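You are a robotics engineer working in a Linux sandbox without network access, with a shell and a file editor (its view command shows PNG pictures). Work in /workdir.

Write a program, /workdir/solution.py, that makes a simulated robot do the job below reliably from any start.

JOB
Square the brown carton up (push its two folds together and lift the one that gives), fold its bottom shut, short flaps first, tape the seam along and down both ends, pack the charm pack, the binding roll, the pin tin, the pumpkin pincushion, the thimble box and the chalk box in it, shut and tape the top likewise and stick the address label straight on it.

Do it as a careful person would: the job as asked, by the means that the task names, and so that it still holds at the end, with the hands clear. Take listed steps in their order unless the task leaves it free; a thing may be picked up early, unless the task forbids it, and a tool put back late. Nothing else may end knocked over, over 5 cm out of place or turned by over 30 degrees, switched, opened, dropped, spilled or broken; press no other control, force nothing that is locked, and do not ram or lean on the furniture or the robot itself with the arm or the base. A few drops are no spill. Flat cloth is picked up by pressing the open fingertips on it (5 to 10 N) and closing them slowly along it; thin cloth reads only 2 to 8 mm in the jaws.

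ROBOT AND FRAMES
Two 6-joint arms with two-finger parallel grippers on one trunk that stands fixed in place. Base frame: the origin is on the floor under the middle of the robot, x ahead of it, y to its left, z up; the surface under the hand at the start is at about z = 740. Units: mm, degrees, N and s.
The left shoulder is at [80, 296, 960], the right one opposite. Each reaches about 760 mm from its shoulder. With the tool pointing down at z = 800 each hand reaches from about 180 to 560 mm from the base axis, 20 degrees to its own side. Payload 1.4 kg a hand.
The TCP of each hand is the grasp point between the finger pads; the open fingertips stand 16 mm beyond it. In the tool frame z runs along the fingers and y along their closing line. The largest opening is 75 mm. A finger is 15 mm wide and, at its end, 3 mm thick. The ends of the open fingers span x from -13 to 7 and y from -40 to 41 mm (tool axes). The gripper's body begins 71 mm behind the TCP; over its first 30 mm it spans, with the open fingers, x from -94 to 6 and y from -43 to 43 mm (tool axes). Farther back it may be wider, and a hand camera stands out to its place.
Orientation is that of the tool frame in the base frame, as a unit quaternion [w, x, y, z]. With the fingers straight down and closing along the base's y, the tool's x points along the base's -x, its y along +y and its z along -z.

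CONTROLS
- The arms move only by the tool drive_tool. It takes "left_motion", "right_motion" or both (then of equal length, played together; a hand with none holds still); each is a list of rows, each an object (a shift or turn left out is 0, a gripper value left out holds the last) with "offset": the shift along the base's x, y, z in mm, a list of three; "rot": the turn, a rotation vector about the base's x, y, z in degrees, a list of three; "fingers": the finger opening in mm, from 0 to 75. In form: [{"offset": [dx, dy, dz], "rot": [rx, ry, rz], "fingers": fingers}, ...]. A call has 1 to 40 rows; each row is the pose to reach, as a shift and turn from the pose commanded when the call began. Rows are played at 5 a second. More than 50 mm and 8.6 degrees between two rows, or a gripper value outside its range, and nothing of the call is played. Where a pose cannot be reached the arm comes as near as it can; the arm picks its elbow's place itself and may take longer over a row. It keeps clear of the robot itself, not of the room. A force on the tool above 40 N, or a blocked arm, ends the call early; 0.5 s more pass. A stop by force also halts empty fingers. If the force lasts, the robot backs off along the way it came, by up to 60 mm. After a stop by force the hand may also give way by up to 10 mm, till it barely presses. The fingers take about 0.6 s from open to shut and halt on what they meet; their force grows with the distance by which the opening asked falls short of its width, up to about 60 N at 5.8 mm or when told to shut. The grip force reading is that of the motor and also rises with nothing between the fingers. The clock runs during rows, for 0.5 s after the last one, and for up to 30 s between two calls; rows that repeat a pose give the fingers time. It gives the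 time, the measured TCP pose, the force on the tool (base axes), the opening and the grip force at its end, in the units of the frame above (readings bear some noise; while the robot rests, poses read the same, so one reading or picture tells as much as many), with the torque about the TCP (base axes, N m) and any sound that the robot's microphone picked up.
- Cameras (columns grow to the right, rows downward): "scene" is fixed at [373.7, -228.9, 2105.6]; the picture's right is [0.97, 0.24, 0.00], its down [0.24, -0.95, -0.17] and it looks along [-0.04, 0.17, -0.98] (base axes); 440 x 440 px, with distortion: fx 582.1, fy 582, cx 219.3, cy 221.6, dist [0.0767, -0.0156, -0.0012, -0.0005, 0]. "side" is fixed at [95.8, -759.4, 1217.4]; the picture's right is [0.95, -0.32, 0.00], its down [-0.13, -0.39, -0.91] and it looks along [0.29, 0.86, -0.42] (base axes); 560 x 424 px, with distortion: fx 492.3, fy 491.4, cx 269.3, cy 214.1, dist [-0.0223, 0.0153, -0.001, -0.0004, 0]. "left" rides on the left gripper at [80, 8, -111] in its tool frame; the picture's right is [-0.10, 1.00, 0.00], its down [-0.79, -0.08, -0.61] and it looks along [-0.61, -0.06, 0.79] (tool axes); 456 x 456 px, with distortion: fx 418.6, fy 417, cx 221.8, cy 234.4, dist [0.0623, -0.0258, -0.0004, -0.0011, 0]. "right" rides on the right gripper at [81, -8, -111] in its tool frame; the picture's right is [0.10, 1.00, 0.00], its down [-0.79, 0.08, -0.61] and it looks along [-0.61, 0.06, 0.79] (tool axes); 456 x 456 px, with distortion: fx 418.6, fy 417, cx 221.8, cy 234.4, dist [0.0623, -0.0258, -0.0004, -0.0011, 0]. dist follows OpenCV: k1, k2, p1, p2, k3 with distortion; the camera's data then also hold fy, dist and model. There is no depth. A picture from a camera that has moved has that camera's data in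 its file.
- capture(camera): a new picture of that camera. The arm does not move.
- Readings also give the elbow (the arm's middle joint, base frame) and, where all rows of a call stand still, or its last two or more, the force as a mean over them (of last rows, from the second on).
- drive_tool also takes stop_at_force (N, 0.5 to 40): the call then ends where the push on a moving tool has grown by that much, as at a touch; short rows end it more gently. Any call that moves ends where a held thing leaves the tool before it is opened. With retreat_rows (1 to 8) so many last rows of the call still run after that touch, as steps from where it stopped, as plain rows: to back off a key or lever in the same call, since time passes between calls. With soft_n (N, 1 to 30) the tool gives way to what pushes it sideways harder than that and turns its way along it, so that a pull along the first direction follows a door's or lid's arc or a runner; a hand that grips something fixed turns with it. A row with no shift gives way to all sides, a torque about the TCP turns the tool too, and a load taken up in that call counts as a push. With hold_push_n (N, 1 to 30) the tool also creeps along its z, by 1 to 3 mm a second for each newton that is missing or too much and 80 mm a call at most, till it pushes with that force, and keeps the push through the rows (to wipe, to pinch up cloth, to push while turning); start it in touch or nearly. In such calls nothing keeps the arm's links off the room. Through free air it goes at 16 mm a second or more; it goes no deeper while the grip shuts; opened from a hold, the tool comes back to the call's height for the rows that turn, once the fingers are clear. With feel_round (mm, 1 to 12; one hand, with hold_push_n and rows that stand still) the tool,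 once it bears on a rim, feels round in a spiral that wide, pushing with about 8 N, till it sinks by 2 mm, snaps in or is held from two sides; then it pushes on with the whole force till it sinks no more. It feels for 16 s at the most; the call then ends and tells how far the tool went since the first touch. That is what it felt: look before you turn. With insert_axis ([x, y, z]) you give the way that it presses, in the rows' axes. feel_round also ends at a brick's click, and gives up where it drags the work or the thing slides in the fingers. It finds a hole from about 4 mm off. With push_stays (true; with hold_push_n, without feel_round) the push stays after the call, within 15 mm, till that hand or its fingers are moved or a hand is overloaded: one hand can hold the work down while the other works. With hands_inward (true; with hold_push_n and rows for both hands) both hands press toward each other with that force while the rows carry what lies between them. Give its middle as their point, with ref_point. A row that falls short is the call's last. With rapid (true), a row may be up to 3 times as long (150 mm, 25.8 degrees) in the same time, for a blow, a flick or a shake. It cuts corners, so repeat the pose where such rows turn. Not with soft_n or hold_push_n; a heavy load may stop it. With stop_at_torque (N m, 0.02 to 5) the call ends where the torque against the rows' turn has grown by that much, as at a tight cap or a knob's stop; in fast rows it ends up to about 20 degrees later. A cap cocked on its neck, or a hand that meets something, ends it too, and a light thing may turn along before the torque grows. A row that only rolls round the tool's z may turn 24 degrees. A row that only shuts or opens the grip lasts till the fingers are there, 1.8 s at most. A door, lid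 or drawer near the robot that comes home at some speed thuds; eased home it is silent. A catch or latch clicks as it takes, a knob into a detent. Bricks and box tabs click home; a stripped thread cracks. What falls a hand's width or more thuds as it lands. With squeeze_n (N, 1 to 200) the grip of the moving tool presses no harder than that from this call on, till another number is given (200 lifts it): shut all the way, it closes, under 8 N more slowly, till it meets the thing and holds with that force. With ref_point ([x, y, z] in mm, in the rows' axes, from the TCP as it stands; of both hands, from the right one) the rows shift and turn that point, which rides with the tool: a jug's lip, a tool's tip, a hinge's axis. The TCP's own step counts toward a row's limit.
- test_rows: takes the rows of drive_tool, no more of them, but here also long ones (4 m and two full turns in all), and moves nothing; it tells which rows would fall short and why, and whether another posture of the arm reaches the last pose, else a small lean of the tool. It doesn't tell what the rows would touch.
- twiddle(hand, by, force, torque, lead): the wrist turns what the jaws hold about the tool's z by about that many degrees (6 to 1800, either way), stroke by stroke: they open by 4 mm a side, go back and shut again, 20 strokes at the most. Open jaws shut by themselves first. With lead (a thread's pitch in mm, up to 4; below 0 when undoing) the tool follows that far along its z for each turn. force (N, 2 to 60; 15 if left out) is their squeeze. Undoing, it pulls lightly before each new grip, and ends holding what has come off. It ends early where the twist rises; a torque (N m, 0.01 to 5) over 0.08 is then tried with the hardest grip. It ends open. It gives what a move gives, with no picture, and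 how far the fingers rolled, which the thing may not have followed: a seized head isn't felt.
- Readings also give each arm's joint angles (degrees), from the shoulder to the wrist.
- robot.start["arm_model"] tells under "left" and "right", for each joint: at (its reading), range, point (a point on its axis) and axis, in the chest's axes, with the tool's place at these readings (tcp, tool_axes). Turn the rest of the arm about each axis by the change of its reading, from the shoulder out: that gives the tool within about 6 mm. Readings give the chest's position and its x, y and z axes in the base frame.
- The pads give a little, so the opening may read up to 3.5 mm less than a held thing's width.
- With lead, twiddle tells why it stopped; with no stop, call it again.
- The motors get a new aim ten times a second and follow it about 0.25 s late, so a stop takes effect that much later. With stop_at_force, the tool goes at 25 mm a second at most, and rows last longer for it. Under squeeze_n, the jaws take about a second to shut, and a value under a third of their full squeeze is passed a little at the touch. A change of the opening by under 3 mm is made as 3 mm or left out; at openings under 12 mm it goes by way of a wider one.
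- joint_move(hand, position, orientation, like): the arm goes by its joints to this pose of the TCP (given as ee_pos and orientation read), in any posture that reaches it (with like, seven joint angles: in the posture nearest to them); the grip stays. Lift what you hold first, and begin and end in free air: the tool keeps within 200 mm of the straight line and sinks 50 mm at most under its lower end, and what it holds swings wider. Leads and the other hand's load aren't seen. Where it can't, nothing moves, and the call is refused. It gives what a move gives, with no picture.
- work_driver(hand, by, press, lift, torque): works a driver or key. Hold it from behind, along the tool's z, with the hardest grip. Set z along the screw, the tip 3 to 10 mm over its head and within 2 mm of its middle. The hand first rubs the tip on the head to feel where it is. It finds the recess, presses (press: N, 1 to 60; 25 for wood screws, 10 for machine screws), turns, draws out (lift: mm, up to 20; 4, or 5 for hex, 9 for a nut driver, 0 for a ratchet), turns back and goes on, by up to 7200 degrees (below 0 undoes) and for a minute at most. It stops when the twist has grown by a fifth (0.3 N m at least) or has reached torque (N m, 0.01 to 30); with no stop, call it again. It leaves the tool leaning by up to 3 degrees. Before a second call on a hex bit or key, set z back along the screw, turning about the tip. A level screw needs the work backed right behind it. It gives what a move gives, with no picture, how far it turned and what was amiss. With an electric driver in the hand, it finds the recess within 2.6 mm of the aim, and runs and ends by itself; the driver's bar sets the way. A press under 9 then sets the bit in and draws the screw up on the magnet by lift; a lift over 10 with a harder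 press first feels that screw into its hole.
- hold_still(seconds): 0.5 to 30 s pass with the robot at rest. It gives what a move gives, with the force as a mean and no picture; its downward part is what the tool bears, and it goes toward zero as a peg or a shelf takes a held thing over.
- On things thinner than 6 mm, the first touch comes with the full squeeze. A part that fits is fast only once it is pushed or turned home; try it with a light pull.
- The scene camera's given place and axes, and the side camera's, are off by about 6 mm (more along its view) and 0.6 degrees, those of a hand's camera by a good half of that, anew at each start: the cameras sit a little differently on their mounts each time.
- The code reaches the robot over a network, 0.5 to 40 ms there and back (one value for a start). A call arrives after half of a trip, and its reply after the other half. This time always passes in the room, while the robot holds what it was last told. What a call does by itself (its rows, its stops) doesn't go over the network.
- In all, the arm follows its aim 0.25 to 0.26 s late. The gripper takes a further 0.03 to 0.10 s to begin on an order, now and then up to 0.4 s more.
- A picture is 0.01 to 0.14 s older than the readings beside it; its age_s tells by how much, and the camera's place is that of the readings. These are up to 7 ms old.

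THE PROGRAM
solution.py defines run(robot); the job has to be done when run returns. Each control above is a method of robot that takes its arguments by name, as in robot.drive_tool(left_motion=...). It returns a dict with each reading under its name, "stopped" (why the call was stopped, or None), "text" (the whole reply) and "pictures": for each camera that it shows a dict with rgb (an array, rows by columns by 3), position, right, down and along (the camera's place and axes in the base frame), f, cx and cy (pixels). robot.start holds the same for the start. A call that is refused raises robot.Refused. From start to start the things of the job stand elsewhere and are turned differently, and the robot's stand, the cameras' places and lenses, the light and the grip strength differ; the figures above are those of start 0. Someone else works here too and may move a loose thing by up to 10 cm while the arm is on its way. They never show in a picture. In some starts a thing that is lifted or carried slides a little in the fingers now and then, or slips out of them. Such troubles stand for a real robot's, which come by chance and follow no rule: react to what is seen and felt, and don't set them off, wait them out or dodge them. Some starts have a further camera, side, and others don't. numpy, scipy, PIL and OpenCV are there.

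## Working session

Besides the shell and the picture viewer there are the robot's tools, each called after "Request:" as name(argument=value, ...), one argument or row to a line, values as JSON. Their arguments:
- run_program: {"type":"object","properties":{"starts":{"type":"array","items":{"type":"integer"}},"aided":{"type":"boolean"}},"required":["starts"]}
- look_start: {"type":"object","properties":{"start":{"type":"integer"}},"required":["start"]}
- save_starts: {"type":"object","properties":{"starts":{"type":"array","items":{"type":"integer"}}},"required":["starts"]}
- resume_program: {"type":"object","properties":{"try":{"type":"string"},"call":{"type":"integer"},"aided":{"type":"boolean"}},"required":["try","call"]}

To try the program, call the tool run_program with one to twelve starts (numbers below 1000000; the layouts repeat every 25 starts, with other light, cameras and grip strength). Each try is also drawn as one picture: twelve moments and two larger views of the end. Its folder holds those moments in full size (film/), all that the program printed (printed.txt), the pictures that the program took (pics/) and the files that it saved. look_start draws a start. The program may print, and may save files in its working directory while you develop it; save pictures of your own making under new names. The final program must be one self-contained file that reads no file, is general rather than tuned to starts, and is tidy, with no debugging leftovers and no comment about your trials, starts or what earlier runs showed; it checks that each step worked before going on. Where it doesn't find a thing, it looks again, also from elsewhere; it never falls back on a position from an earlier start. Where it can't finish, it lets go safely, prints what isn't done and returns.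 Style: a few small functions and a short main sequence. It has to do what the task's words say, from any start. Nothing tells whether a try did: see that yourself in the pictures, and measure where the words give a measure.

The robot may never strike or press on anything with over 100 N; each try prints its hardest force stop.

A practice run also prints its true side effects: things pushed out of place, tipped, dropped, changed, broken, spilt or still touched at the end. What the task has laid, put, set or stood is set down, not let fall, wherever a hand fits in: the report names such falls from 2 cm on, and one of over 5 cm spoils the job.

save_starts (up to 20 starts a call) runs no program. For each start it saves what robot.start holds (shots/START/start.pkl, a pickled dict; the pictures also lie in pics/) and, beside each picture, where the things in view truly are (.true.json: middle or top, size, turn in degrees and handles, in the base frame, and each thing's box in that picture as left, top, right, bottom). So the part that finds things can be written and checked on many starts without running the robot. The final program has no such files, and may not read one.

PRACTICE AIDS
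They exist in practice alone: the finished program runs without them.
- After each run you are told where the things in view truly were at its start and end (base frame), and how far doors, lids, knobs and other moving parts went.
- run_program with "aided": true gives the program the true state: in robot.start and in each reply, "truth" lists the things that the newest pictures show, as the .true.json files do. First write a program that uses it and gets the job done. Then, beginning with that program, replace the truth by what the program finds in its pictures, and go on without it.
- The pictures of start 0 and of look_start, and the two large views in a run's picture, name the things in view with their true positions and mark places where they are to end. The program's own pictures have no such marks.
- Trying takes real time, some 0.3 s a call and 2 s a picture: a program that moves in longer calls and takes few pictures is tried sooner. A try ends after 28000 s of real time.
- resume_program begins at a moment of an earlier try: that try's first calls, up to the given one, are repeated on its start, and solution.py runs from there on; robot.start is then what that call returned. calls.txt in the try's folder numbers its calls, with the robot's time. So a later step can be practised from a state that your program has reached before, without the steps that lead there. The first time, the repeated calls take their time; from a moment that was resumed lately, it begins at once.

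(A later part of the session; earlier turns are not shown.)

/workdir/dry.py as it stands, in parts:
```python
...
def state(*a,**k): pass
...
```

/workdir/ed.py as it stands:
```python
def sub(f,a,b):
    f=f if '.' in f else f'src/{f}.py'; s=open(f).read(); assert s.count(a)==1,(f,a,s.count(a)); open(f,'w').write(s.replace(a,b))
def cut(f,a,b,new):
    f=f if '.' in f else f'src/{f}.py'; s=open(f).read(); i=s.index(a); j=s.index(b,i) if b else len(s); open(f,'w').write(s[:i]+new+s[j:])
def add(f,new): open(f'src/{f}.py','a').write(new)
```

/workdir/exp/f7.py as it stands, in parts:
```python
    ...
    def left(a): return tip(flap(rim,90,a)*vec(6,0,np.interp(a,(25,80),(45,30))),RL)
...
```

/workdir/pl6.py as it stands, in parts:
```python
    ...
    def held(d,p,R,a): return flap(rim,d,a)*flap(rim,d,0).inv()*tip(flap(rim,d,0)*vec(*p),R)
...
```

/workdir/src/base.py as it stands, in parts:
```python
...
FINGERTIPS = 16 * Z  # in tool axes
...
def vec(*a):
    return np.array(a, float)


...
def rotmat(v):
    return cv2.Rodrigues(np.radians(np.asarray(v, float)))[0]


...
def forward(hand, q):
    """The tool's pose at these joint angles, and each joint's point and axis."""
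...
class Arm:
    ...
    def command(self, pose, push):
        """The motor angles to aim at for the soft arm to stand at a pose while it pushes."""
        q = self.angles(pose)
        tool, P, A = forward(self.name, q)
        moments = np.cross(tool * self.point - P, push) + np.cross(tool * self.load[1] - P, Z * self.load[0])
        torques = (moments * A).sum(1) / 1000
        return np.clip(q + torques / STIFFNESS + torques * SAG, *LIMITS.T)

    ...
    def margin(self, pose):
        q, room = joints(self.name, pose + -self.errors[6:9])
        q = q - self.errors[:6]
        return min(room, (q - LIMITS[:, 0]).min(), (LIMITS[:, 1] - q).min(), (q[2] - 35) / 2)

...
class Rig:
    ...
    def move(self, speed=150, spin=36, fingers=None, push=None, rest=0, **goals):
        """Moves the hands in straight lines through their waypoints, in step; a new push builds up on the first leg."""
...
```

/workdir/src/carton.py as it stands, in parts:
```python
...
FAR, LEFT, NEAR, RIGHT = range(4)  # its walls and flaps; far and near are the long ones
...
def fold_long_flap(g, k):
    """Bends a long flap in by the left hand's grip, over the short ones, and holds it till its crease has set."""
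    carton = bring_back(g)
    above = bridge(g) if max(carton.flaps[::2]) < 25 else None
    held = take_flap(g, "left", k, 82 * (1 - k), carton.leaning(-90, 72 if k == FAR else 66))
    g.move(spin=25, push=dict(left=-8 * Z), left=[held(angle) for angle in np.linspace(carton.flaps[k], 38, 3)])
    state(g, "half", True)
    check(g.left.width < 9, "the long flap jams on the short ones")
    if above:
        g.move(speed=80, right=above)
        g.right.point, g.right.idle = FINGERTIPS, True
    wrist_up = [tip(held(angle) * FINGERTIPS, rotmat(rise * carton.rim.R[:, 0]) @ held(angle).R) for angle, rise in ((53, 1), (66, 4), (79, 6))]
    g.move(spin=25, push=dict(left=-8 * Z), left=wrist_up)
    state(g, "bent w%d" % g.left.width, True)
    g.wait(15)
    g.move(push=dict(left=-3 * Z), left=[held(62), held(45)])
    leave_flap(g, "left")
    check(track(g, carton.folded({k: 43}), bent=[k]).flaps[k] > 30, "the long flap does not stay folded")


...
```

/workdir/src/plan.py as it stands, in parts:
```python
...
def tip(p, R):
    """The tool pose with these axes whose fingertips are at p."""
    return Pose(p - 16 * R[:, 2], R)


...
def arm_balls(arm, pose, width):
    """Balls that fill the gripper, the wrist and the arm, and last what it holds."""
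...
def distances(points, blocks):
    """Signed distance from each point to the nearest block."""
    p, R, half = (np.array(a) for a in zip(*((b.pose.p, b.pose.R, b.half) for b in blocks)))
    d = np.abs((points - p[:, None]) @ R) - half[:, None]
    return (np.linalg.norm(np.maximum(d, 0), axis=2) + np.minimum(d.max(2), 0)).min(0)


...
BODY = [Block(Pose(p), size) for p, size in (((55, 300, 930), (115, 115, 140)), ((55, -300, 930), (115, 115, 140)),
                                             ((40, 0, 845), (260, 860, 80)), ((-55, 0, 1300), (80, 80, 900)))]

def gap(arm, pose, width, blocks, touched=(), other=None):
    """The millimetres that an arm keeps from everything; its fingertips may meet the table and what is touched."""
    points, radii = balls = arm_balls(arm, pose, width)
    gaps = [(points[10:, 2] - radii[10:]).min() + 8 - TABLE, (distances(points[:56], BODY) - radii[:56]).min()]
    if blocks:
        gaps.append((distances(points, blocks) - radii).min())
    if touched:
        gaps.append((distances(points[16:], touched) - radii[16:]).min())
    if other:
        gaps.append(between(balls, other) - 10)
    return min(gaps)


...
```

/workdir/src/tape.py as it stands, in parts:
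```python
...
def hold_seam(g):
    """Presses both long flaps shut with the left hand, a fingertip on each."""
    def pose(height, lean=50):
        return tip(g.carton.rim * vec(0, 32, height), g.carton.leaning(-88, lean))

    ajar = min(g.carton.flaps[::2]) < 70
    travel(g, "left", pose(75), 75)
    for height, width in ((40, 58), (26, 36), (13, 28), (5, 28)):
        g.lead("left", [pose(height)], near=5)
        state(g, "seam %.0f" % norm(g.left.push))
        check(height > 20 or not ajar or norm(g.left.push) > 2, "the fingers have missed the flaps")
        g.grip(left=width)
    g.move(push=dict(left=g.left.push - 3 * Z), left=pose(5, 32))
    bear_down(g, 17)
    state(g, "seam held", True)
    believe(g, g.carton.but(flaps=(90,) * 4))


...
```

```bash
cd /workdir && python3 - <<'E'
from ed import *
sub('tape','vec(0, 32, height)','vec(0, 40, height)')
sub('tape','''left=pose(5, 32))''','''left=max((pose(5, lean) for lean in range(32, 45, 3)), key=lambda steep: min(0, g.left.margin(steep))))''')
sub('plan','''def gap(arm, pose, width, blocks''','''def off_body(points, radii):
    """The gap between the balls of a hand and wrist and the robot's body."""
    return (distances(points[:56], BODY) - radii[:56]).min()


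def gap(arm, pose, width, blocks''')
sub('plan','(distances(points[:56], BODY) - radii[:56]).min()]','off_body(*balls)]')
cut('carton','    wrist_up = [','    state(g, "bent w','''    g.move(spin=25, push=dict(left=-8 * Z), left=[wrist_up(53), wrist_up(66), wrist_up(79)])
''')
sub('carton','left=[held(62), held(45)])','left=[wrist_up(62), held(45)])')
sub('carton','''72 if k == FAR else 66))
''','''72 if k == FAR else 66))

    def wrist_up(angle):
        """The hand on the flap, with its wrist raised where it would otherwise be aimed at the robot's body."""
        poses = [tip(held(angle) * FINGERTIPS, rotmat(rise * carton.rim.R[:, 0]) @ held(angle).R) for rise in range(0, 19, 3)]
        return max(poses, key=lambda pose: min(4, g.left.margin(pose), off_body(*arm_balls(g.left, forward("left", g.left.command(pose, -8 * Z))[0], 3))))

''')
E
./mk; time python3 dry.py 'steps(g,1,tries=False)' 0 22 2>&1 | tail -30
```

```text
low: 0: TIGHT stick_label:17 lbody -1 | 22: TIGHT raise_fold:18 rJ -6 | 
max s/calls/pics/cpu [1620  637  118   37]
real	0m37.569s
user	1m9.579s
sys	0m0.321s
```

Request:
run_program(
  starts=[100,101,102,104,105,106,107,108,109,110,111,122],
  aided=true,
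)

```text
start 100: the program ran to its end; ended at 564 s after 288 calls; force stops 0; side effects: none; picture: runs/093_start100/film.png
truly, at the start (base frame, mm): brown carton middle [348.0, -25.0, 742.0], turned -90.0 degrees; charm pack middle [253.0, 155.0, 752.0], turned -90.0 degrees; brown carton inside top [303.0, -25.0, 813.0], turned -90.0 degrees; binding roll middle [266.0, 282.0, 759.0], turned 173.0 degrees; pin tin middle [343.0, 155.0, 750.0], turned -90.0 degrees; pumpkin pincushion middle [458.0, 222.0, 756.0], turned -61.0 degrees; thimble box middle [541.0, 300.0, 756.0], turned -100.0 degrees; chalk box middle [433.0, 312.0, 750.0], turned -172.0 degrees; address label middle [531.0, 205.0, 815.0], turned -90.0 degrees; brown carton left bottom flap middle [266.0, 5.0, 748.0], turned to 0.0 degrees (shut 90.0, open 0.0); brown carton front bottom flap middle [262.0, -25.0, 742.0], turned to 0.0 degrees (shut 90.0, open 0.0); brown carton left wall middle [348.0, 5.0, 748.0], turned to 2.0 degrees (shut 90.0, open 0.0); brown carton back bottom flap middle [262.0, -165.0, 751.0], turned to 0.0 degrees (shut 90.0, open 0.0); brown carton back wall middle [348.0, -165.0, 751.0], turned to 178.0 degrees (shut 90.0, open 0.0); brown carton left top flap middle [430.0, 5.0, 748.0], turned to 0.0 degrees (shut 90.0, open 0.0); brown carton front top flap middle [434.0, -25.0, 742.0], turned to 0.0 degrees (shut 90.0, open 0.0)
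truly, at the end (base frame, mm): brown carton middle [373.0, -176.0, 861.0], turned -58.0 degrees; charm pack middle [253.0, 155.0, 752.0], turned -90.0 degrees; brown carton inside top [434.0, -138.0, 906.0], turned -58.0 degrees; binding roll middle [266.0, 282.0, 759.0], turned 173.0 degrees; pin tin middle [343.0, 155.0, 750.0], turned -90.0 degrees; pumpkin pincushion middle [458.0, 222.0, 756.0], turned -61.0 degrees; thimble box middle [541.0, 300.0, 756.0], turned -100.0 degrees; chalk box middle [433.0, 312.0, 750.0], turned -172.0 degrees; address label middle [531.0, 205.0, 815.0], turned -90.0 degrees; swift arm middle [368.0, -543.0, 748.0], turned 0.0 degrees; red tape gun middle [377.0, -366.0, 769.0], turned 10.0 degrees; swift arm middle [368.0, -605.0, 748.0], turned 0.0 degrees; upper swift foot middle [368.0, -670.0, 750.0], turned 0.0 degrees; brown carton front bottom flap middle [373.0, -177.0, 948.0], turned to -0.8 degrees (shut 90.0, open 0.0); brown carton right bottom flap middle [490.0, -227.0, 944.0], turned to -0.0 degrees (shut 90.0, open 0.0); brown carton right wall middle [490.0, -227.0, 861.0], turned to 87.2 degrees (shut 90.0, open 0.0)
truly, parts that move: brown carton left bottom flap turns from 90 (shut) to 0 (open) degrees: 0 at the start, -0.6 to 142.8 on the way, 76.3 at the end; brown carton front bottom flap turns from 90 (shut) to 0 (open) degrees: 0 at the start, -2 to 0.1 on the way, -0.8 at the end; brown carton left wall turns from 90 (shut) to 0 (open) degrees: 2 at the start, 2 to 135 on the way, 87.2 at the end; brown carton back bottom flap turns from 90 (shut) to 0 (open) degrees: 0 at the start, -6 to 5.5 on the way, 1.4 at the end; brown carton back wall turns from 90 (shut) to 0 (open) degrees: 178 at the start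, 45 to 178 on the way, 92.8 at the end; brown carton left top flap turns from 90 (shut) to 0 (open) degrees: 0 at the start, 0 to 1.9 on the way, 1.2 at the end; brown carton front top flap turns from 90 (shut) to 0 (open) degrees: 0 at the start, 0 to 2 on the way, 0.7 at the end; brown carton right bottom flap turns from 90 (shut) to 0 (open) degrees: -0 at the start, -0 to -0 on the way, -0 at the end
Trouble: the short flap does not stay folded
Trouble: the flap is not in the fingers
Not done: fold the bottom shut; tape the bottom; turn the carton over; pack the charm pack; pack the binding roll; pack the pin tin; pack the pumpkin pincushion; pack the thimble box; pack the chalk box; fold the top shut; tape the top; stick the label on

start 101: the program ran to its end; ended at 262 s after 173 calls; force stops 0; side effects: none; picture: runs/093_start101/film.png
truly, at the start (base frame, mm): brown carton middle [464.0, -28.0, 742.0], turned -22.0 degrees; charm pack middle [396.0, 222.0, 752.0], turned -69.0 degrees; brown carton inside top [447.0, -69.0, 813.0], turned -22.0 degrees; binding roll middle [434.0, 320.0, 759.0], turned -98.0 degrees; pin tin middle [542.0, 158.0, 750.0], turned 95.0 degrees; pumpkin pincushion middle [478.0, 228.0, 756.0], turned -90.0 degrees; thimble box middle [369.0, 325.0, 756.0], turned -84.0 degrees; chalk box middle [578.0, 315.0, 750.0], turned -157.0 degrees; address label middle [625.0, 195.0, 815.0], turned -98.0 degrees; brown carton left bottom flap middle [405.0, -93.0, 748.0], turned to 0.0 degrees (shut 90.0, open 0.0); brown carton front bottom flap middle [431.0, -108.0, 742.0], turned to 0.0 degrees (shut 90.0, open 0.0); brown carton left wall middle [436.0, -16.0, 748.0], turned to 2.0 degrees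 (shut 90.0, open 0.0); brown carton left top flap middle [467.0, 60.0, 748.0], turned to 0.0 degrees (shut 90.0, open 0.0); brown carton front top flap middle [496.0, 52.0, 742.0], turned to 0.0 degrees (shut 90.0, open 0.0); brown carton back bottom flap middle [561.0, -160.0, 751.0], turned to 0.0 degrees (shut 90.0, open 0.0); brown carton back wall middle [593.0, -80.0, 751.0], turned to 178.0 degrees (shut 90.0, open 0.0)
truly, at the end (base frame, mm): charm pack middle [396.0, 222.0, 752.0], turned -69.0 degrees; brown carton inside top [338.0, -15.0, 813.0], turned -75.0 degrees; binding roll middle [434.0, 320.0, 759.0], turned -98.0 degrees; pin tin middle [542.0, 158.0, 750.0], turned 95.0 degrees; pumpkin pincushion middle [478.0, 228.0, 756.0], turned -90.0 degrees; thimble box middle [369.0, 325.0, 756.0], turned -84.0 degrees; chalk box middle [578.0, 315.0, 750.0], turned -157.0 degrees; address label middle [625.0, 195.0, 815.0], turned -98.0 degrees; swift arm middle [518.0, -543.0, 748.0], turned 0.0 degrees; swift arm middle [518.0, -605.0, 748.0], turned 0.0 degrees; brown carton right bottom flap middle [346.0, -189.0, 744.0], turned to -0.0 degrees (shut 90.0, open 0.0); red tape gun middle [516.0, -353.0, 769.0], turned -3.0 degrees; brown carton back bottom flap middle [334.0, -161.0, 750.0], turned to 0.5 degrees (shut 90.0, open 0.0); upper swift foot middle [518.0, -670.0, 750.0], turned 0.0 degrees
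truly, parts that move: brown carton left bottom flap turns from 90 (shut) to 0 (open) degrees: 0 at the start, 0 to 0.4 on the way, 0.4 at the end; brown carton front bottom flap turns from 90 (shut) to 0 (open) degrees: 0 at the start, 0 to 0 on the way, 0 at the end; brown carton left wall turns from 90 (shut) to 0 (open) degrees: 2 at the start, 2 to 2 on the way, 2 at the end; brown carton left top flap turns from 90 (shut) to 0 (open) degrees: 0 at the start, 0 to 0 on the way, 0 at the end; brown carton front top flap turns from 90 (shut) to 0 (open) degrees: 0 at the start, 0 to 0 on the way, -0 at the end; brown carton back bottom flap turns from 90 (shut) to 0 (open) degrees: 0 at the start, 0 to 0.6 on the way, 0.5 at the end; brown carton back wall turns from 90 (shut) to 0 (open) degrees: 178 at the start, 178 to 178 on the way, 178 at the end; brown carton right bottom flap turns from 90 (shut) to 0 (open) degrees: -0 at the start, -0.1 to -0 on the way, -0 at the end
Trouble: an arm was stopped
Trouble: the right hand has no room at [340.  29. 803.]
Not done: square the carton up; fold the bottom shut; tape the bottom; turn the carton over; pack the charm pack; pack the binding roll; pack the pin tin; pack the pumpkin pincushion; pack the thimble box; pack the chalk box; fold the top shut; tape the top; stick the label on

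start 102: the program ran to its end; ended at 1100 s after 526 calls; force stops 0; side effects: none; picture: runs/093_start102/film.png
truly, at the start (base frame, mm): brown carton middle [498.0, -199.0, 742.0], turned -112.0 degrees; charm pack middle [481.0, -40.0, 752.0], turned -3.0 degrees; brown carton inside top [457.0, -182.0, 813.0], turned -112.0 degrees; binding roll middle [403.0, 49.0, 759.0], turned 14.0 degrees; pin tin middle [510.0, 64.0, 750.0], turned 35.0 degrees; pumpkin pincushion middle [529.0, 160.0, 756.0], turned -86.0 degrees; thimble box middle [636.0, -56.0, 756.0], turned -116.0 degrees; chalk box middle [632.0, 58.0, 750.0], turned -110.0 degrees; address label middle [722.0, 67.0, 815.0], turned -95.0 degrees; brown carton back bottom flap middle [366.0, -296.0, 751.0], turned to 0.0 degrees (shut 90.0, open 0.0); brown carton front bottom flap middle [418.0, -166.0, 742.0], turned to 0.0 degrees (shut 90.0, open 0.0); brown carton left bottom flap middle [433.0, -140.0, 748.0], turned to 0.0 degrees (shut 90.0, open 0.0); brown carton right bottom flap middle [358.0, -326.0, 744.0], turned to -0.0 degrees (shut 90.0, open 0.0); brown carton back wall middle [446.0, -328.0, 751.0], turned to 178.0 degrees (shut 90.0, open 0.0); brown carton left wall middle [510.0, -171.0, 748.0], turned to 2.0 degrees (shut 90.0, open 0.0); brown carton right wall middle [435.0, -357.0, 744.0], turned to 2.0 degrees (shut 90.0, open 0.0)
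truly, at the end (base frame, mm): brown carton middle [811.0, -132.0, 792.0], turned -94.0 degrees; charm pack middle [386.0, 126.0, 752.0], turned 0.0 degrees; brown carton inside top [739.0, -126.0, 748.0], turned -94.0 degrees; binding roll middle [403.0, 49.0, 759.0], turned 14.0 degrees; pin tin middle [510.0, 64.0, 750.0], turned 35.0 degrees; pumpkin pincushion middle [529.0, 160.0, 756.0], turned -86.0 degrees; thimble box middle [631.0, -41.0, 756.0], turned -104.0 degrees; chalk box middle [632.0, 58.0, 750.0], turned -110.0 degrees; address label middle [722.0, 67.0, 815.0], turned -95.0 degrees; red tape gun middle [518.0, -533.0, 769.0], turned 7.0 degrees; swift arm middle [518.0, -693.0, 748.0], turned 0.0 degrees
truly, parts that move: brown carton back bottom flap turns from 90 (shut) to 0 (open) degrees: 0 at the start, -1.8 to 90.3 on the way, 90.2 at the end; brown carton front bottom flap turns from 90 (shut) to 0 (open) degrees: 0 at the start, -1.6 to 90.4 on the way, 90.2 at the end; brown carton left bottom flap turns from 90 (shut) to 0 (open) degrees: 0 at the start, -0.5 to 133.2 on the way, 89.8 at the end; brown carton right bottom flap turns from 90 (shut) to 0 (open) degrees: -0 at the start, -0 to 135.7 on the way, 89.8 at the end; brown carton back wall turns from 90 (shut) to 0 (open) degrees: 178 at the start, 45 to 178 on the way, 90.2 at the end; brown carton left wall turns from 90 (shut) to 0 (open) degrees: 2 at the start, 2 to 103.9 on the way, 89.8 at the end; brown carton right wall turns from 90 (shut) to 0 (open) degrees: 2 at the start, 2 to 135 on the way, 89.8 at the end; brown carton right top flap turns from 90 (shut) to 0 (open) degrees: -0 at the start, -2.3 to 11.3 on the way, -1.3 at the end
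Trouble: the carton has not rolled over
Trouble: the flap is not in the fingers
Trouble: the flap is not in the fingers
Not done: turn the carton over; pack the charm pack; pack the binding roll; pack the pin tin; pack the pumpkin pincushion; pack the thimble box; pack the chalk box; fold the top shut; tape the top; stick the label on

start 104: the program ran to its end; ended at 1195 s after 580 calls; force stops 0; side effects: none; picture: runs/093_start104/film.png
truly, at the start (base frame, mm): brown carton middle [398.0, -125.0, 742.0], turned -90.0 degrees; charm pack middle [352.0, 219.0, 752.0], turned -179.0 degrees; brown carton inside top [353.0, -125.0, 813.0], turned -90.0 degrees; binding roll middle [249.0, 203.0, 759.0], turned 144.0 degrees; pin tin middle [254.0, 98.0, 750.0], turned 20.0 degrees; pumpkin pincushion middle [513.0, 156.0, 756.0], turned -88.0 degrees; thimble box middle [449.0, 29.0, 756.0], turned -137.0 degrees; chalk box middle [591.0, -58.0, 750.0], turned 12.0 degrees; address label middle [581.0, 105.0, 815.0], turned -90.0 degrees; brown carton front bottom flap middle [312.0, -125.0, 742.0], turned to 0.0 degrees (shut 90.0, open 0.0); brown carton back bottom flap middle [312.0, -265.0, 751.0], turned to 0.0 degrees (shut 90.0, open 0.0); brown carton back wall middle [398.0, -265.0, 751.0], turned to 178.0 degrees (shut 90.0, open 0.0); brown carton left bottom flap middle [316.0, -95.0, 748.0], turned to 0.0 degrees (shut 90.0, open 0.0); brown carton left wall middle [398.0, -95.0, 748.0], turned to 2.0 degrees (shut 90.0, open 0.0); brown carton right bottom flap middle [316.0, -295.0, 744.0], turned to -0.0 degrees (shut 90.0, open 0.0); brown carton right wall middle [398.0, -295.0, 744.0], turned to 2.0 degrees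 (shut 90.0, open 0.0)
truly, at the end (base frame, mm): brown carton middle [507.0, -160.0, 861.0], turned -92.0 degrees; charm pack middle [352.0, 219.0, 752.0], turned -179.0 degrees; brown carton inside top [578.0, -162.0, 906.0], turned -92.0 degrees; binding roll middle [249.0, 203.0, 759.0], turned 144.0 degrees; pin tin middle [254.0, 98.0, 750.0], turned 20.0 degrees; pumpkin pincushion middle [513.0, 156.0, 756.0], turned -88.0 degrees; thimble box middle [414.0, 158.0, 756.0], turned -180.0 degrees; chalk box middle [248.0, 11.0, 750.0], turned 90.0 degrees; address label middle [581.0, 105.0, 815.0], turned -90.0 degrees; red tape gun middle [433.0, -467.0, 769.0], turned 11.0 degrees; swift arm middle [418.0, -643.0, 748.0], turned 0.0 degrees; swift arm middle [418.0, -705.0, 748.0], turned 0.0 degrees; upper swift foot middle [418.0, -770.0, 750.0], turned 0.0 degrees; brown carton right wall middle [575.0, -264.0, 861.0], turned to 89.9 degrees (shut 90.0, open 0.0); brown carton right bottom flap middle [576.0, -229.0, 908.0], turned to 89.9 degrees (shut 90.0, open 0.0)
truly, parts that move: brown carton front bottom flap turns from 90 (shut) to 0 (open) degrees: 0 at the start, -0.8 to 90.4 on the way, 90.2 at the end; brown carton back bottom flap turns from 90 (shut) to 0 (open) degrees: 0 at the start, -4.9 to 90.3 on the way, 90.3 at the end; brown carton back wall turns from 90 (shut) to 0 (open) degrees: 178 at the start, 45 to 178 on the way, 90.1 at the end; brown carton left bottom flap turns from 90 (shut) to 0 (open) degrees: 0 at the start, -0.1 to 134.4 on the way, 89.9 at the end; brown carton left wall turns from 90 (shut) to 0 (open) degrees: 2 at the start, 2 to 103.3 on the way, 89.9 at the end; brown carton right bottom flap turns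 from 90 (shut) to 0 (open) degrees: -0 at the start, -0 to 124.4 on the way, 89.9 at the end; brown carton right wall turns from 90 (shut) to 0 (open) degrees: 2 at the start, 2 to 135 on the way, 89.9 at the end; brown carton left top flap turns from 90 (shut) to 0 (open) degrees: 0 at the start, -0.1 to 0.1 on the way, -0.1 at the end
Trouble: the tape does not hold
Trouble: the carton has not rolled over
Trouble: the carton has not rolled over
Not done: turn the carton over; pack the charm pack; pack the binding roll; pack the pin tin; pack the pumpkin pincushion; pack the thimble box; pack the chalk box; fold the top shut; tape the top; stick the label on

start 105: the program ran to its end; ended at 872 s after 459 calls; force stops 0; side effects: none; picture: runs/093_start105/film.png
truly, at the start (base frame, mm): brown carton middle [379.0, -240.0, 742.0], turned -77.0 degrees; charm pack middle [324.0, -37.0, 752.0], turned -86.0 degrees; brown carton inside top [335.0, -250.0, 813.0], turned -77.0 degrees; binding roll middle [285.0, 65.0, 759.0], turned -121.0 degrees; pin tin middle [513.0, 6.0, 750.0], turned -171.0 degrees; pumpkin pincushion middle [375.0, 96.0, 756.0], turned 55.0 degrees; thimble box middle [551.0, -145.0, 756.0], turned 68.0 degrees; chalk box middle [418.0, 3.0, 750.0], turned 126.0 degrees; address label middle [631.0, 7.0, 815.0], turned -78.0 degrees; brown carton left bottom flap middle [291.0, -229.0, 748.0], turned to 0.0 degrees (shut 90.0, open 0.0); brown carton front bottom flap middle [294.0, -259.0, 742.0], turned to 0.0 degrees (shut 90.0, open 0.0); brown carton left wall middle [372.0, -210.0, 748.0], turned to 2.0 degrees (shut 90.0, open 0.0); brown carton left top flap middle [452.0, -192.0, 748.0], turned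 to 0.0 degrees (shut 90.0, open 0.0); brown carton back bottom flap middle [326.0, -396.0, 751.0], turned to 0.0 degrees (shut 90.0, open 0.0); brown carton front top flap middle [463.0, -220.0, 742.0], turned to 0.0 degrees (shut 90.0, open 0.0); brown carton back wall middle [410.0, -376.0, 751.0], turned to 178.0 degrees (shut 90.0, open 0.0)
truly, at the end (base frame, mm): brown carton middle [392.0, -226.0, 861.0], turned -56.0 degrees; charm pack middle [324.0, -37.0, 752.0], turned -86.0 degrees; brown carton inside top [452.0, -186.0, 906.0], turned -56.0 degrees; binding roll middle [285.0, 65.0, 759.0], turned -121.0 degrees; pin tin middle [513.0, 6.0, 750.0], turned -171.0 degrees; pumpkin pincushion middle [375.0, 96.0, 756.0], turned 55.0 degrees; thimble box middle [242.0, -2.0, 756.0], turned -180.0 degrees; chalk box middle [418.0, 3.0, 750.0], turned 126.0 degrees; address label middle [631.0, 7.0, 815.0], turned -78.0 degrees; brown carton front bottom flap middle [392.0, -227.0, 948.0], turned to -0.9 degrees (shut 90.0, open 0.0); brown carton left bottom flap middle [413.0, -132.0, 923.0], turned to 64.7 degrees (shut 90.0, open 0.0); brown carton right bottom flap middle [493.0, -244.0, 918.0], turned to 73.5 degrees (shut 90.0, open 0.0); brown carton left wall middle [397.0, -104.0, 861.0], turned to 87.2 degrees (shut 90.0, open 0.0); brown carton back bottom flap middle [515.0, -151.0, 948.0], turned to 0.2 degrees (shut 90.0, open 0.0); brown carton front top flap middle [393.0, -226.0, 775.0], turned to 0.8 degrees (shut 90.0, open 0.0); brown carton right wall middle [511.0, -273.0, 861.0], turned to 87.2 degrees (shut 90.0, open 0.0)
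truly, parts that move: brown carton left bottom flap turns from 90 (shut) to 0 (open) degrees: 0 at the start, 0 to 126.3 on the way, 64.7 at the end; brown carton front bottom flap turns from 90 (shut) to 0 (open) degrees: 0 at the start, -1.5 to 0.2 on the way, -0.9 at the end; brown carton left wall turns from 90 (shut) to 0 (open) degrees: 2 at the start, 2 to 102.1 on the way, 87.2 at the end; brown carton left top flap turns from 90 (shut) to 0 (open) degrees: 0 at the start, -0.1 to 1.3 on the way, 1.2 at the end; brown carton back bottom flap turns from 90 (shut) to 0 (open) degrees: 0 at the start, -0.1 to 0.5 on the way, 0.2 at the end; brown carton front top flap turns from 90 (shut) to 0 (open) degrees: 0 at the start, 0 to 2.7 on the way, 0.8 at the end; brown carton back wall turns from 90 (shut) to 0 (open) degrees: 178 at the start, 45 to 178 on the way, 92.8 at the end; brown carton right bottom flap turns from 90 (shut) to 0 (open) degrees: -0 at the start, -0 to 136.3 on the way, 73.5 at the end
Trouble: an arm was stopped
Trouble: the short flap does not stay folded
Trouble: the short flap does not stay folded
Trouble: no free way for the arm
Trouble: no free way for the arm
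Not done: fold the bottom shut; tape the bottom; turn the carton over; pack the charm pack; pack the binding roll; pack the pin tin; pack the pumpkin pincushion; pack the thimble box; pack the chalk box; fold the top shut; tape the top; stick the label on; put the tape gun back

start 106: the program ran to its end; ended at 1262 s after 619 calls; force stops 0; side effects: none; picture: runs/093_start106/film.png
truly, at the start (base frame, mm): brown carton middle [452.0, -112.0, 742.0], turned -84.0 degrees; charm pack middle [372.0, 71.0, 752.0], turned 87.0 degrees; brown carton inside top [408.0, -116.0, 813.0], turned -84.0 degrees; binding roll middle [577.0, 110.0, 759.0], turned -38.0 degrees; pin tin middle [438.0, 187.0, 750.0], turned -7.0 degrees; pumpkin pincushion middle [687.0, -70.0, 756.0], turned -36.0 degrees; thimble box middle [458.0, 62.0, 756.0], turned -11.0 degrees; chalk box middle [566.0, 203.0, 750.0], turned -44.0 degrees; address label middle [720.0, 181.0, 815.0], turned -89.0 degrees; brown carton left bottom flap middle [367.0, -91.0, 748.0], turned to 0.0 degrees (shut 90.0, open 0.0); brown carton front bottom flap middle [367.0, -121.0, 742.0], turned to 0.0 degrees (shut 90.0, open 0.0); brown carton left wall middle [449.0, -82.0, 748.0], turned to 2.0 degrees (shut 90.0, open 0.0); brown carton back bottom flap middle [382.0, -260.0, 751.0], turned to 0.0 degrees (shut 90.0, open 0.0); brown carton right bottom flap middle [389.0, -290.0, 744.0], turned to -0.0 degrees (shut 90.0, open 0.0); brown carton back wall middle [468.0, -251.0, 751.0], turned to 178.0 degrees (shut 90.0, open 0.0); brown carton left top flap middle [531.0, -72.0, 748.0], turned to 0.0 degrees (shut 90.0, open 0.0)
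truly, at the end (base frame, mm): brown carton middle [498.0, -164.0, 792.0], turned -56.0 degrees; charm pack middle [341.0, -44.0, 752.0], turned 120.0 degrees; brown carton inside top [438.0, -204.0, 748.0], turned -56.0 degrees; binding roll middle [577.0, 110.0, 759.0], turned -38.0 degrees; pin tin middle [438.0, 187.0, 750.0], turned -7.0 degrees; pumpkin pincushion middle [687.0, -70.0, 756.0], turned -36.0 degrees; thimble box middle [337.0, 172.0, 756.0], turned 0.0 degrees; chalk box middle [566.0, 203.0, 750.0], turned -44.0 degrees; address label middle [720.0, 181.0, 815.0], turned -89.0 degrees; brown carton back top flap middle [379.0, -243.0, 879.0], turned to 1.1 degrees (shut 90.0, open 0.0); brown carton back wall middle [378.0, -244.0, 792.0], turned to 90.2 degrees (shut 90.0, open 0.0); brown carton right top flap middle [494.0, -289.0, 875.0], turned to 0.1 degrees (shut 90.0, open 0.0); brown carton right wall middle [494.0, -289.0, 792.0], turned to 89.8 degrees (shut 90.0, open 0.0); swift arm middle [518.0, -593.0, 748.0], turned 0.0 degrees; brown carton back bottom flap middle [408.0, -224.0, 742.0], turned to 90.2 degrees (shut 90.0, open 0.0); swift arm middle [518.0, -655.0, 748.0], turned 0.0 degrees
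truly, parts that move: brown carton left bottom flap turns from 90 (shut) to 0 (open) degrees: 0 at the start, -0.1 to 132.9 on the way, 89.9 at the end; brown carton front bottom flap turns from 90 (shut) to 0 (open) degrees: 0 at the start, -0.5 to 90.3 on the way, 90.2 at the end; brown carton left wall turns from 90 (shut) to 0 (open) degrees: 2 at the start, 2 to 102.3 on the way, 89.8 at the end; brown carton back bottom flap turns from 90 (shut) to 0 (open) degrees: 0 at the start, -1.5 to 90.3 on the way, 90.2 at the end; brown carton right bottom flap turns from 90 (shut) to 0 (open) degrees: -0 at the start, -0.2 to 131.6 on the way, 89.9 at the end; brown carton back wall turns from 90 (shut) to 0 (open) degrees: 178 at the start, 45 to 178 on the way, 90.2 at the end; brown carton left top flap turns from 90 (shut) to 0 (open) degrees: 0 at the start, 0 to 1.5 on the way, 0.6 at the end; brown carton right wall turns from 90 (shut) to 0 (open) degrees: 2 at the start, 2 to 135 on the way, 89.8 at the end
Trouble: there is no room to grasp the charm pack
Trouble: there is no room to grasp the charm pack
Not done: pack the charm pack; pack the binding roll; pack the pin tin; pack the pumpkin pincushion; pack the thimble box; pack the chalk box; fold the top shut; tape the top; stick the label on

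start 107: the program ran to its end; ended at 776 s after 368 calls; force stops 0; side effects: none; picture: runs/093_start107/film.png
truly, at the start (base frame, mm): brown carton middle [327.0, -8.0, 742.0], turned -81.0 degrees; charm pack middle [208.0, 138.0, 752.0], turned 78.0 degrees; brown carton inside top [283.0, -15.0, 813.0], turned -81.0 degrees; binding roll middle [206.0, 237.0, 759.0], turned -145.0 degrees; pin tin middle [335.0, 238.0, 750.0], turned -161.0 degrees; pumpkin pincushion middle [417.0, 162.0, 756.0], turned 161.0 degrees; thimble box middle [280.0, 159.0, 756.0], turned 103.0 degrees; chalk box middle [426.0, 305.0, 750.0], turned -17.0 degrees; address label middle [564.0, 233.0, 815.0], turned -117.0 degrees; brown carton left bottom flap middle [240.0, 9.0, 748.0], turned to 0.0 degrees (shut 90.0, open 0.0); brown carton front bottom flap middle [241.0, -22.0, 742.0], turned to 0.0 degrees (shut 90.0, open 0.0); brown carton left wall middle [322.0, 22.0, 748.0], turned to 2.0 degrees (shut 90.0, open 0.0); brown carton back bottom flap middle [264.0, -160.0, 751.0], turned to 0.0 degrees (shut 90.0, open 0.0); brown carton back wall middle [349.0, -146.0, 751.0], turned to 178.0 degrees (shut 90.0, open 0.0); brown carton right bottom flap middle [272.0, -189.0, 744.0], turned to -0.0 degrees (shut 90.0, open 0.0); brown carton left top flap middle [403.0, 35.0, 748.0], turned to 0.0 degrees (shut 90.0, open 0.0)
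truly, at the end (base frame, mm): brown carton middle [387.0, -206.0, 861.0], turned -58.0 degrees; charm pack middle [208.0, 138.0, 752.0], turned 78.0 degrees; brown carton inside top [448.0, -168.0, 906.0], turned -58.0 degrees; binding roll middle [229.0, 289.0, 759.0], turned -145.0 degrees; pin tin middle [335.0, 238.0, 750.0], turned -161.0 degrees; pumpkin pincushion middle [417.0, 162.0, 756.0], turned 161.0 degrees; thimble box middle [550.0, 107.0, 756.0], turned 151.0 degrees; chalk box middle [426.0, 305.0, 750.0], turned -17.0 degrees; address label middle [564.0, 233.0, 815.0], turned -117.0 degrees; swift arm middle [368.0, -543.0, 748.0], turned 0.0 degrees; swift arm middle [368.0, -605.0, 748.0], turned 0.0 degrees; red tape gun middle [391.0, -369.0, 769.0], turned 15.0 degrees; brown carton front bottom flap middle [386.0, -206.0, 948.0], turned to -1.3 degrees (shut 90.0, open 0.0); upper swift foot middle [368.0, -670.0, 750.0], turned 0.0 degrees; brown carton right bottom flap middle [487.0, -227.0, 920.0], turned to 70.3 degrees (shut 90.0, open 0.0); brown carton right wall middle [504.0, -257.0, 861.0], turned to 87.3 degrees (shut 90.0, open 0.0)
truly, parts that move: brown carton left bottom flap turns from 90 (shut) to 0 (open) degrees: 0 at the start, -0.3 to 131.2 on the way, 68.6 at the end; brown carton front bottom flap turns from 90 (shut) to 0 (open) degrees: 0 at the start, -2.7 to 0 on the way, -1.3 at the end; brown carton left wall turns from 90 (shut) to 0 (open) degrees: 2 at the start, 2 to 102.3 on the way, 87.3 at the end; brown carton back bottom flap turns from 90 (shut) to 0 (open) degrees: 0 at the start, -1 to 1.4 on the way, 0.7 at the end; brown carton back wall turns from 90 (shut) to 0 (open) degrees: 178 at the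 start, 45 to 178 on the way, 92.7 at the end; brown carton right bottom flap turns from 90 (shut) to 0 (open) degrees: -0 at the start, -0.2 to 136.1 on the way, 70.3 at the end; brown carton left top flap turns from 90 (shut) to 0 (open) degrees: 0 at the start, 0 to 0.5 on the way, 0.5 at the end; brown carton right wall turns from 90 (shut) to 0 (open) degrees: 2 at the start, 2 to 135 on the way, 87.3 at the end
Trouble: the short flap does not stay folded
Trouble: something is in a hand's way
Not done: fold the bottom shut; tape the bottom; turn the carton over; pack the charm pack; pack the binding roll; pack the pin tin; pack the pumpkin pincushion; pack the thimble box; pack the chalk box; fold the top shut; tape the top; stick the label on

start 108: the program ran to its end; ended at 453 s after 235 calls; force stops 0; side effects: none; picture: runs/093_start108/film.png
truly, at the start (base frame, mm): brown carton middle [488.0, -111.0, 742.0], turned -79.0 degrees; charm pack middle [390.0, 57.0, 752.0], turned -170.0 degrees; brown carton inside top [444.0, -119.0, 813.0], turned -79.0 degrees; binding roll middle [592.0, 200.0, 759.0], turned 78.0 degrees; pin tin middle [421.0, 238.0, 750.0], turned -12.0 degrees; pumpkin pincushion middle [501.0, 230.0, 756.0], turned -84.0 degrees; thimble box middle [585.0, 126.0, 756.0], turned -6.0 degrees; chalk box middle [489.0, 64.0, 750.0], turned 40.0 degrees; address label middle [702.0, 149.0, 815.0], turned -62.0 degrees; brown carton front bottom flap middle [403.0, -127.0, 742.0], turned to 0.0 degrees (shut 90.0, open 0.0); brown carton left bottom flap middle [401.0, -96.0, 748.0], turned to 0.0 degrees (shut 90.0, open 0.0); brown carton back bottom flap middle [429.0, -264.0, 751.0], turned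 to 0.0 degrees (shut 90.0, open 0.0); brown carton left wall middle [482.0, -81.0, 748.0], turned to 2.0 degrees (shut 90.0, open 0.0); brown carton right bottom flap middle [438.0, -293.0, 744.0], turned to -0.0 degrees (shut 90.0, open 0.0); brown carton back wall middle [514.0, -248.0, 751.0], turned to 178.0 degrees (shut 90.0, open 0.0); brown carton right wall middle [519.0, -278.0, 744.0], turned to 2.0 degrees (shut 90.0, open 0.0)
truly, at the end (base frame, mm): brown carton middle [387.0, -224.0, 861.0], turned -60.0 degrees; charm pack middle [387.0, 141.0, 752.0], turned -167.0 degrees; brown carton inside top [449.0, -188.0, 906.0], turned -60.0 degrees; binding roll middle [592.0, 200.0, 759.0], turned 78.0 degrees; pin tin middle [421.0, 238.0, 750.0], turned -12.0 degrees; pumpkin pincushion middle [501.0, 230.0, 756.0], turned -84.0 degrees; thimble box middle [585.0, 126.0, 756.0], turned -6.0 degrees; chalk box middle [489.0, 64.0, 750.0], turned 40.0 degrees; address label middle [702.0, 149.0, 815.0], turned -62.0 degrees; brown carton front bottom flap middle [386.0, -224.0, 948.0], turned to -1.5 degrees (shut 90.0, open 0.0); brown carton right bottom flap middle [501.0, -279.0, 944.0], turned to -0.0 degrees (shut 90.0, open 0.0); brown carton right wall middle [502.0, -279.0, 861.0], turned to 87.2 degrees (shut 90.0, open 0.0); brown carton front top flap middle [387.0, -224.0, 775.0], turned to 0.3 degrees (shut 90.0, open 0.0); swift arm middle [518.0, -593.0, 748.0], turned 0.0 degrees; brown carton right top flap middle [501.0, -279.0, 779.0], turned to 0.0 degrees (shut 90.0, open 0.0); red tape gun middle [543.0, -450.0, 769.0], turned -3.0 degrees
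truly, parts that move: brown carton front bottom flap turns from 90 (shut) to 0 (open) degrees: 0 at the start, -1.5 to 0.3 on the way, -1.5 at the end; brown carton left bottom flap turns from 90 (shut) to 0 (open) degrees: 0 at the start, -0.4 to 125.4 on the way, 71.9 at the end; brown carton back bottom flap turns from 90 (shut) to 0 (open) degrees: 0 at the start, -1.3 to 2.1 on the way, 1.4 at the end; brown carton left wall turns from 90 (shut) to 0 (open) degrees: 2 at the start, 2 to 104 on the way, 87.2 at the end; brown carton right bottom flap turns from 90 (shut) to 0 (open) degrees: -0 at the start, -0 to -0 on the way, -0 at the end; brown carton back wall turns from 90 (shut) to 0 (open) degrees: 178 at the start, 45 to 178 on the way, 92.8 at the end; brown carton right wall turns from 90 (shut) to 0 (open) degrees: 2 at the start, 2 to 135 on the way, 87.2 at the end; brown carton left top flap turns from 90 (shut) to 0 (open) degrees: 0 at the start, 0 to 1.4 on the way, 1.3 at the end
Trouble: the short flap does not stay folded
Trouble: the right hand cannot get to [ 414. -199.  947.]
Not done: fold the bottom shut; tape the bottom; turn the carton over; pack the charm pack; pack the binding roll; pack the pin tin; pack the pumpkin pincushion; pack the thimble box; pack the chalk box; fold the top shut; tape the top; stick the label on

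start 109: the program ran to its end; ended at 1057 s after 520 calls; force stops 0; side effects: none; picture: runs/093_start109/film.png
truly, at the start (base frame, mm): brown carton middle [380.0, -207.0, 742.0], turned -98.0 degrees; charm pack middle [395.0, 33.0, 752.0], turned 169.0 degrees; brown carton inside top [336.0, -200.0, 813.0], turned -98.0 degrees; binding roll middle [445.0, 117.0, 759.0], turned 85.0 degrees; pin tin middle [273.0, 80.0, 750.0], turned -178.0 degrees; pumpkin pincushion middle [523.0, -29.0, 756.0], turned 19.0 degrees; thimble box middle [392.0, -44.0, 756.0], turned 149.0 degrees; chalk box middle [279.0, 8.0, 750.0], turned 157.0 degrees; address label middle [596.0, 68.0, 815.0], turned -89.0 degrees; brown carton left bottom flap middle [303.0, -165.0, 748.0], turned to 0.0 degrees (shut 90.0, open 0.0); brown carton front bottom flap middle [295.0, -194.0, 742.0], turned to 0.0 degrees (shut 90.0, open 0.0); brown carton left wall middle [385.0, -177.0, 748.0], turned to 2.0 degrees (shut 90.0, open 0.0); brown carton back bottom flap middle [274.0, -332.0, 751.0], turned to 0.0 degrees (shut 90.0, open 0.0); brown carton left top flap middle [466.0, -189.0, 748.0], turned to 0.0 degrees (shut 90.0, open 0.0); brown carton back wall middle [359.0, -345.0, 751.0], turned to 178.0 degrees (shut 90.0, open 0.0); brown carton front top flap middle [465.0, -219.0, 742.0], turned to 0.0 degrees (shut 90.0, open 0.0)
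truly, at the end (base frame, mm): brown carton middle [397.0, -244.0, 861.0], turned -57.0 degrees; charm pack middle [395.0, 33.0, 752.0], turned 169.0 degrees; brown carton inside top [457.0, -205.0, 906.0], turned -57.0 degrees; binding roll middle [445.0, 117.0, 759.0], turned 85.0 degrees; pin tin middle [273.0, 80.0, 750.0], turned -178.0 degrees; pumpkin pincushion middle [526.0, 173.0, 756.0], turned 20.0 degrees; thimble box middle [358.0, 125.0, 756.0], turned 90.0 degrees; chalk box middle [279.0, 8.0, 750.0], turned 157.0 degrees; address label middle [596.0, 68.0, 815.0], turned -89.0 degrees; brown carton front bottom flap middle [427.0, -224.0, 912.0], turned to 89.9 degrees (shut 90.0, open 0.0); red tape gun middle [464.0, -557.0, 769.0], turned 2.0 degrees; brown carton right bottom flap middle [493.0, -260.0, 908.0], turned to 89.7 degrees (shut 90.0, open 0.0); brown carton right wall middle [512.0, -290.0, 861.0], turned to 89.8 degrees (shut 90.0, open 0.0); swift arm middle [418.0, -693.0, 748.0], turned 0.0 degrees; brown carton front top flap middle [397.0, -243.0, 775.0], turned to 0.5 degrees (shut 90.0, open 0.0); brown carton left bottom flap middle [421.0, -149.0, 908.0], turned to 89.7 degrees (shut 90.0, open 0.0)
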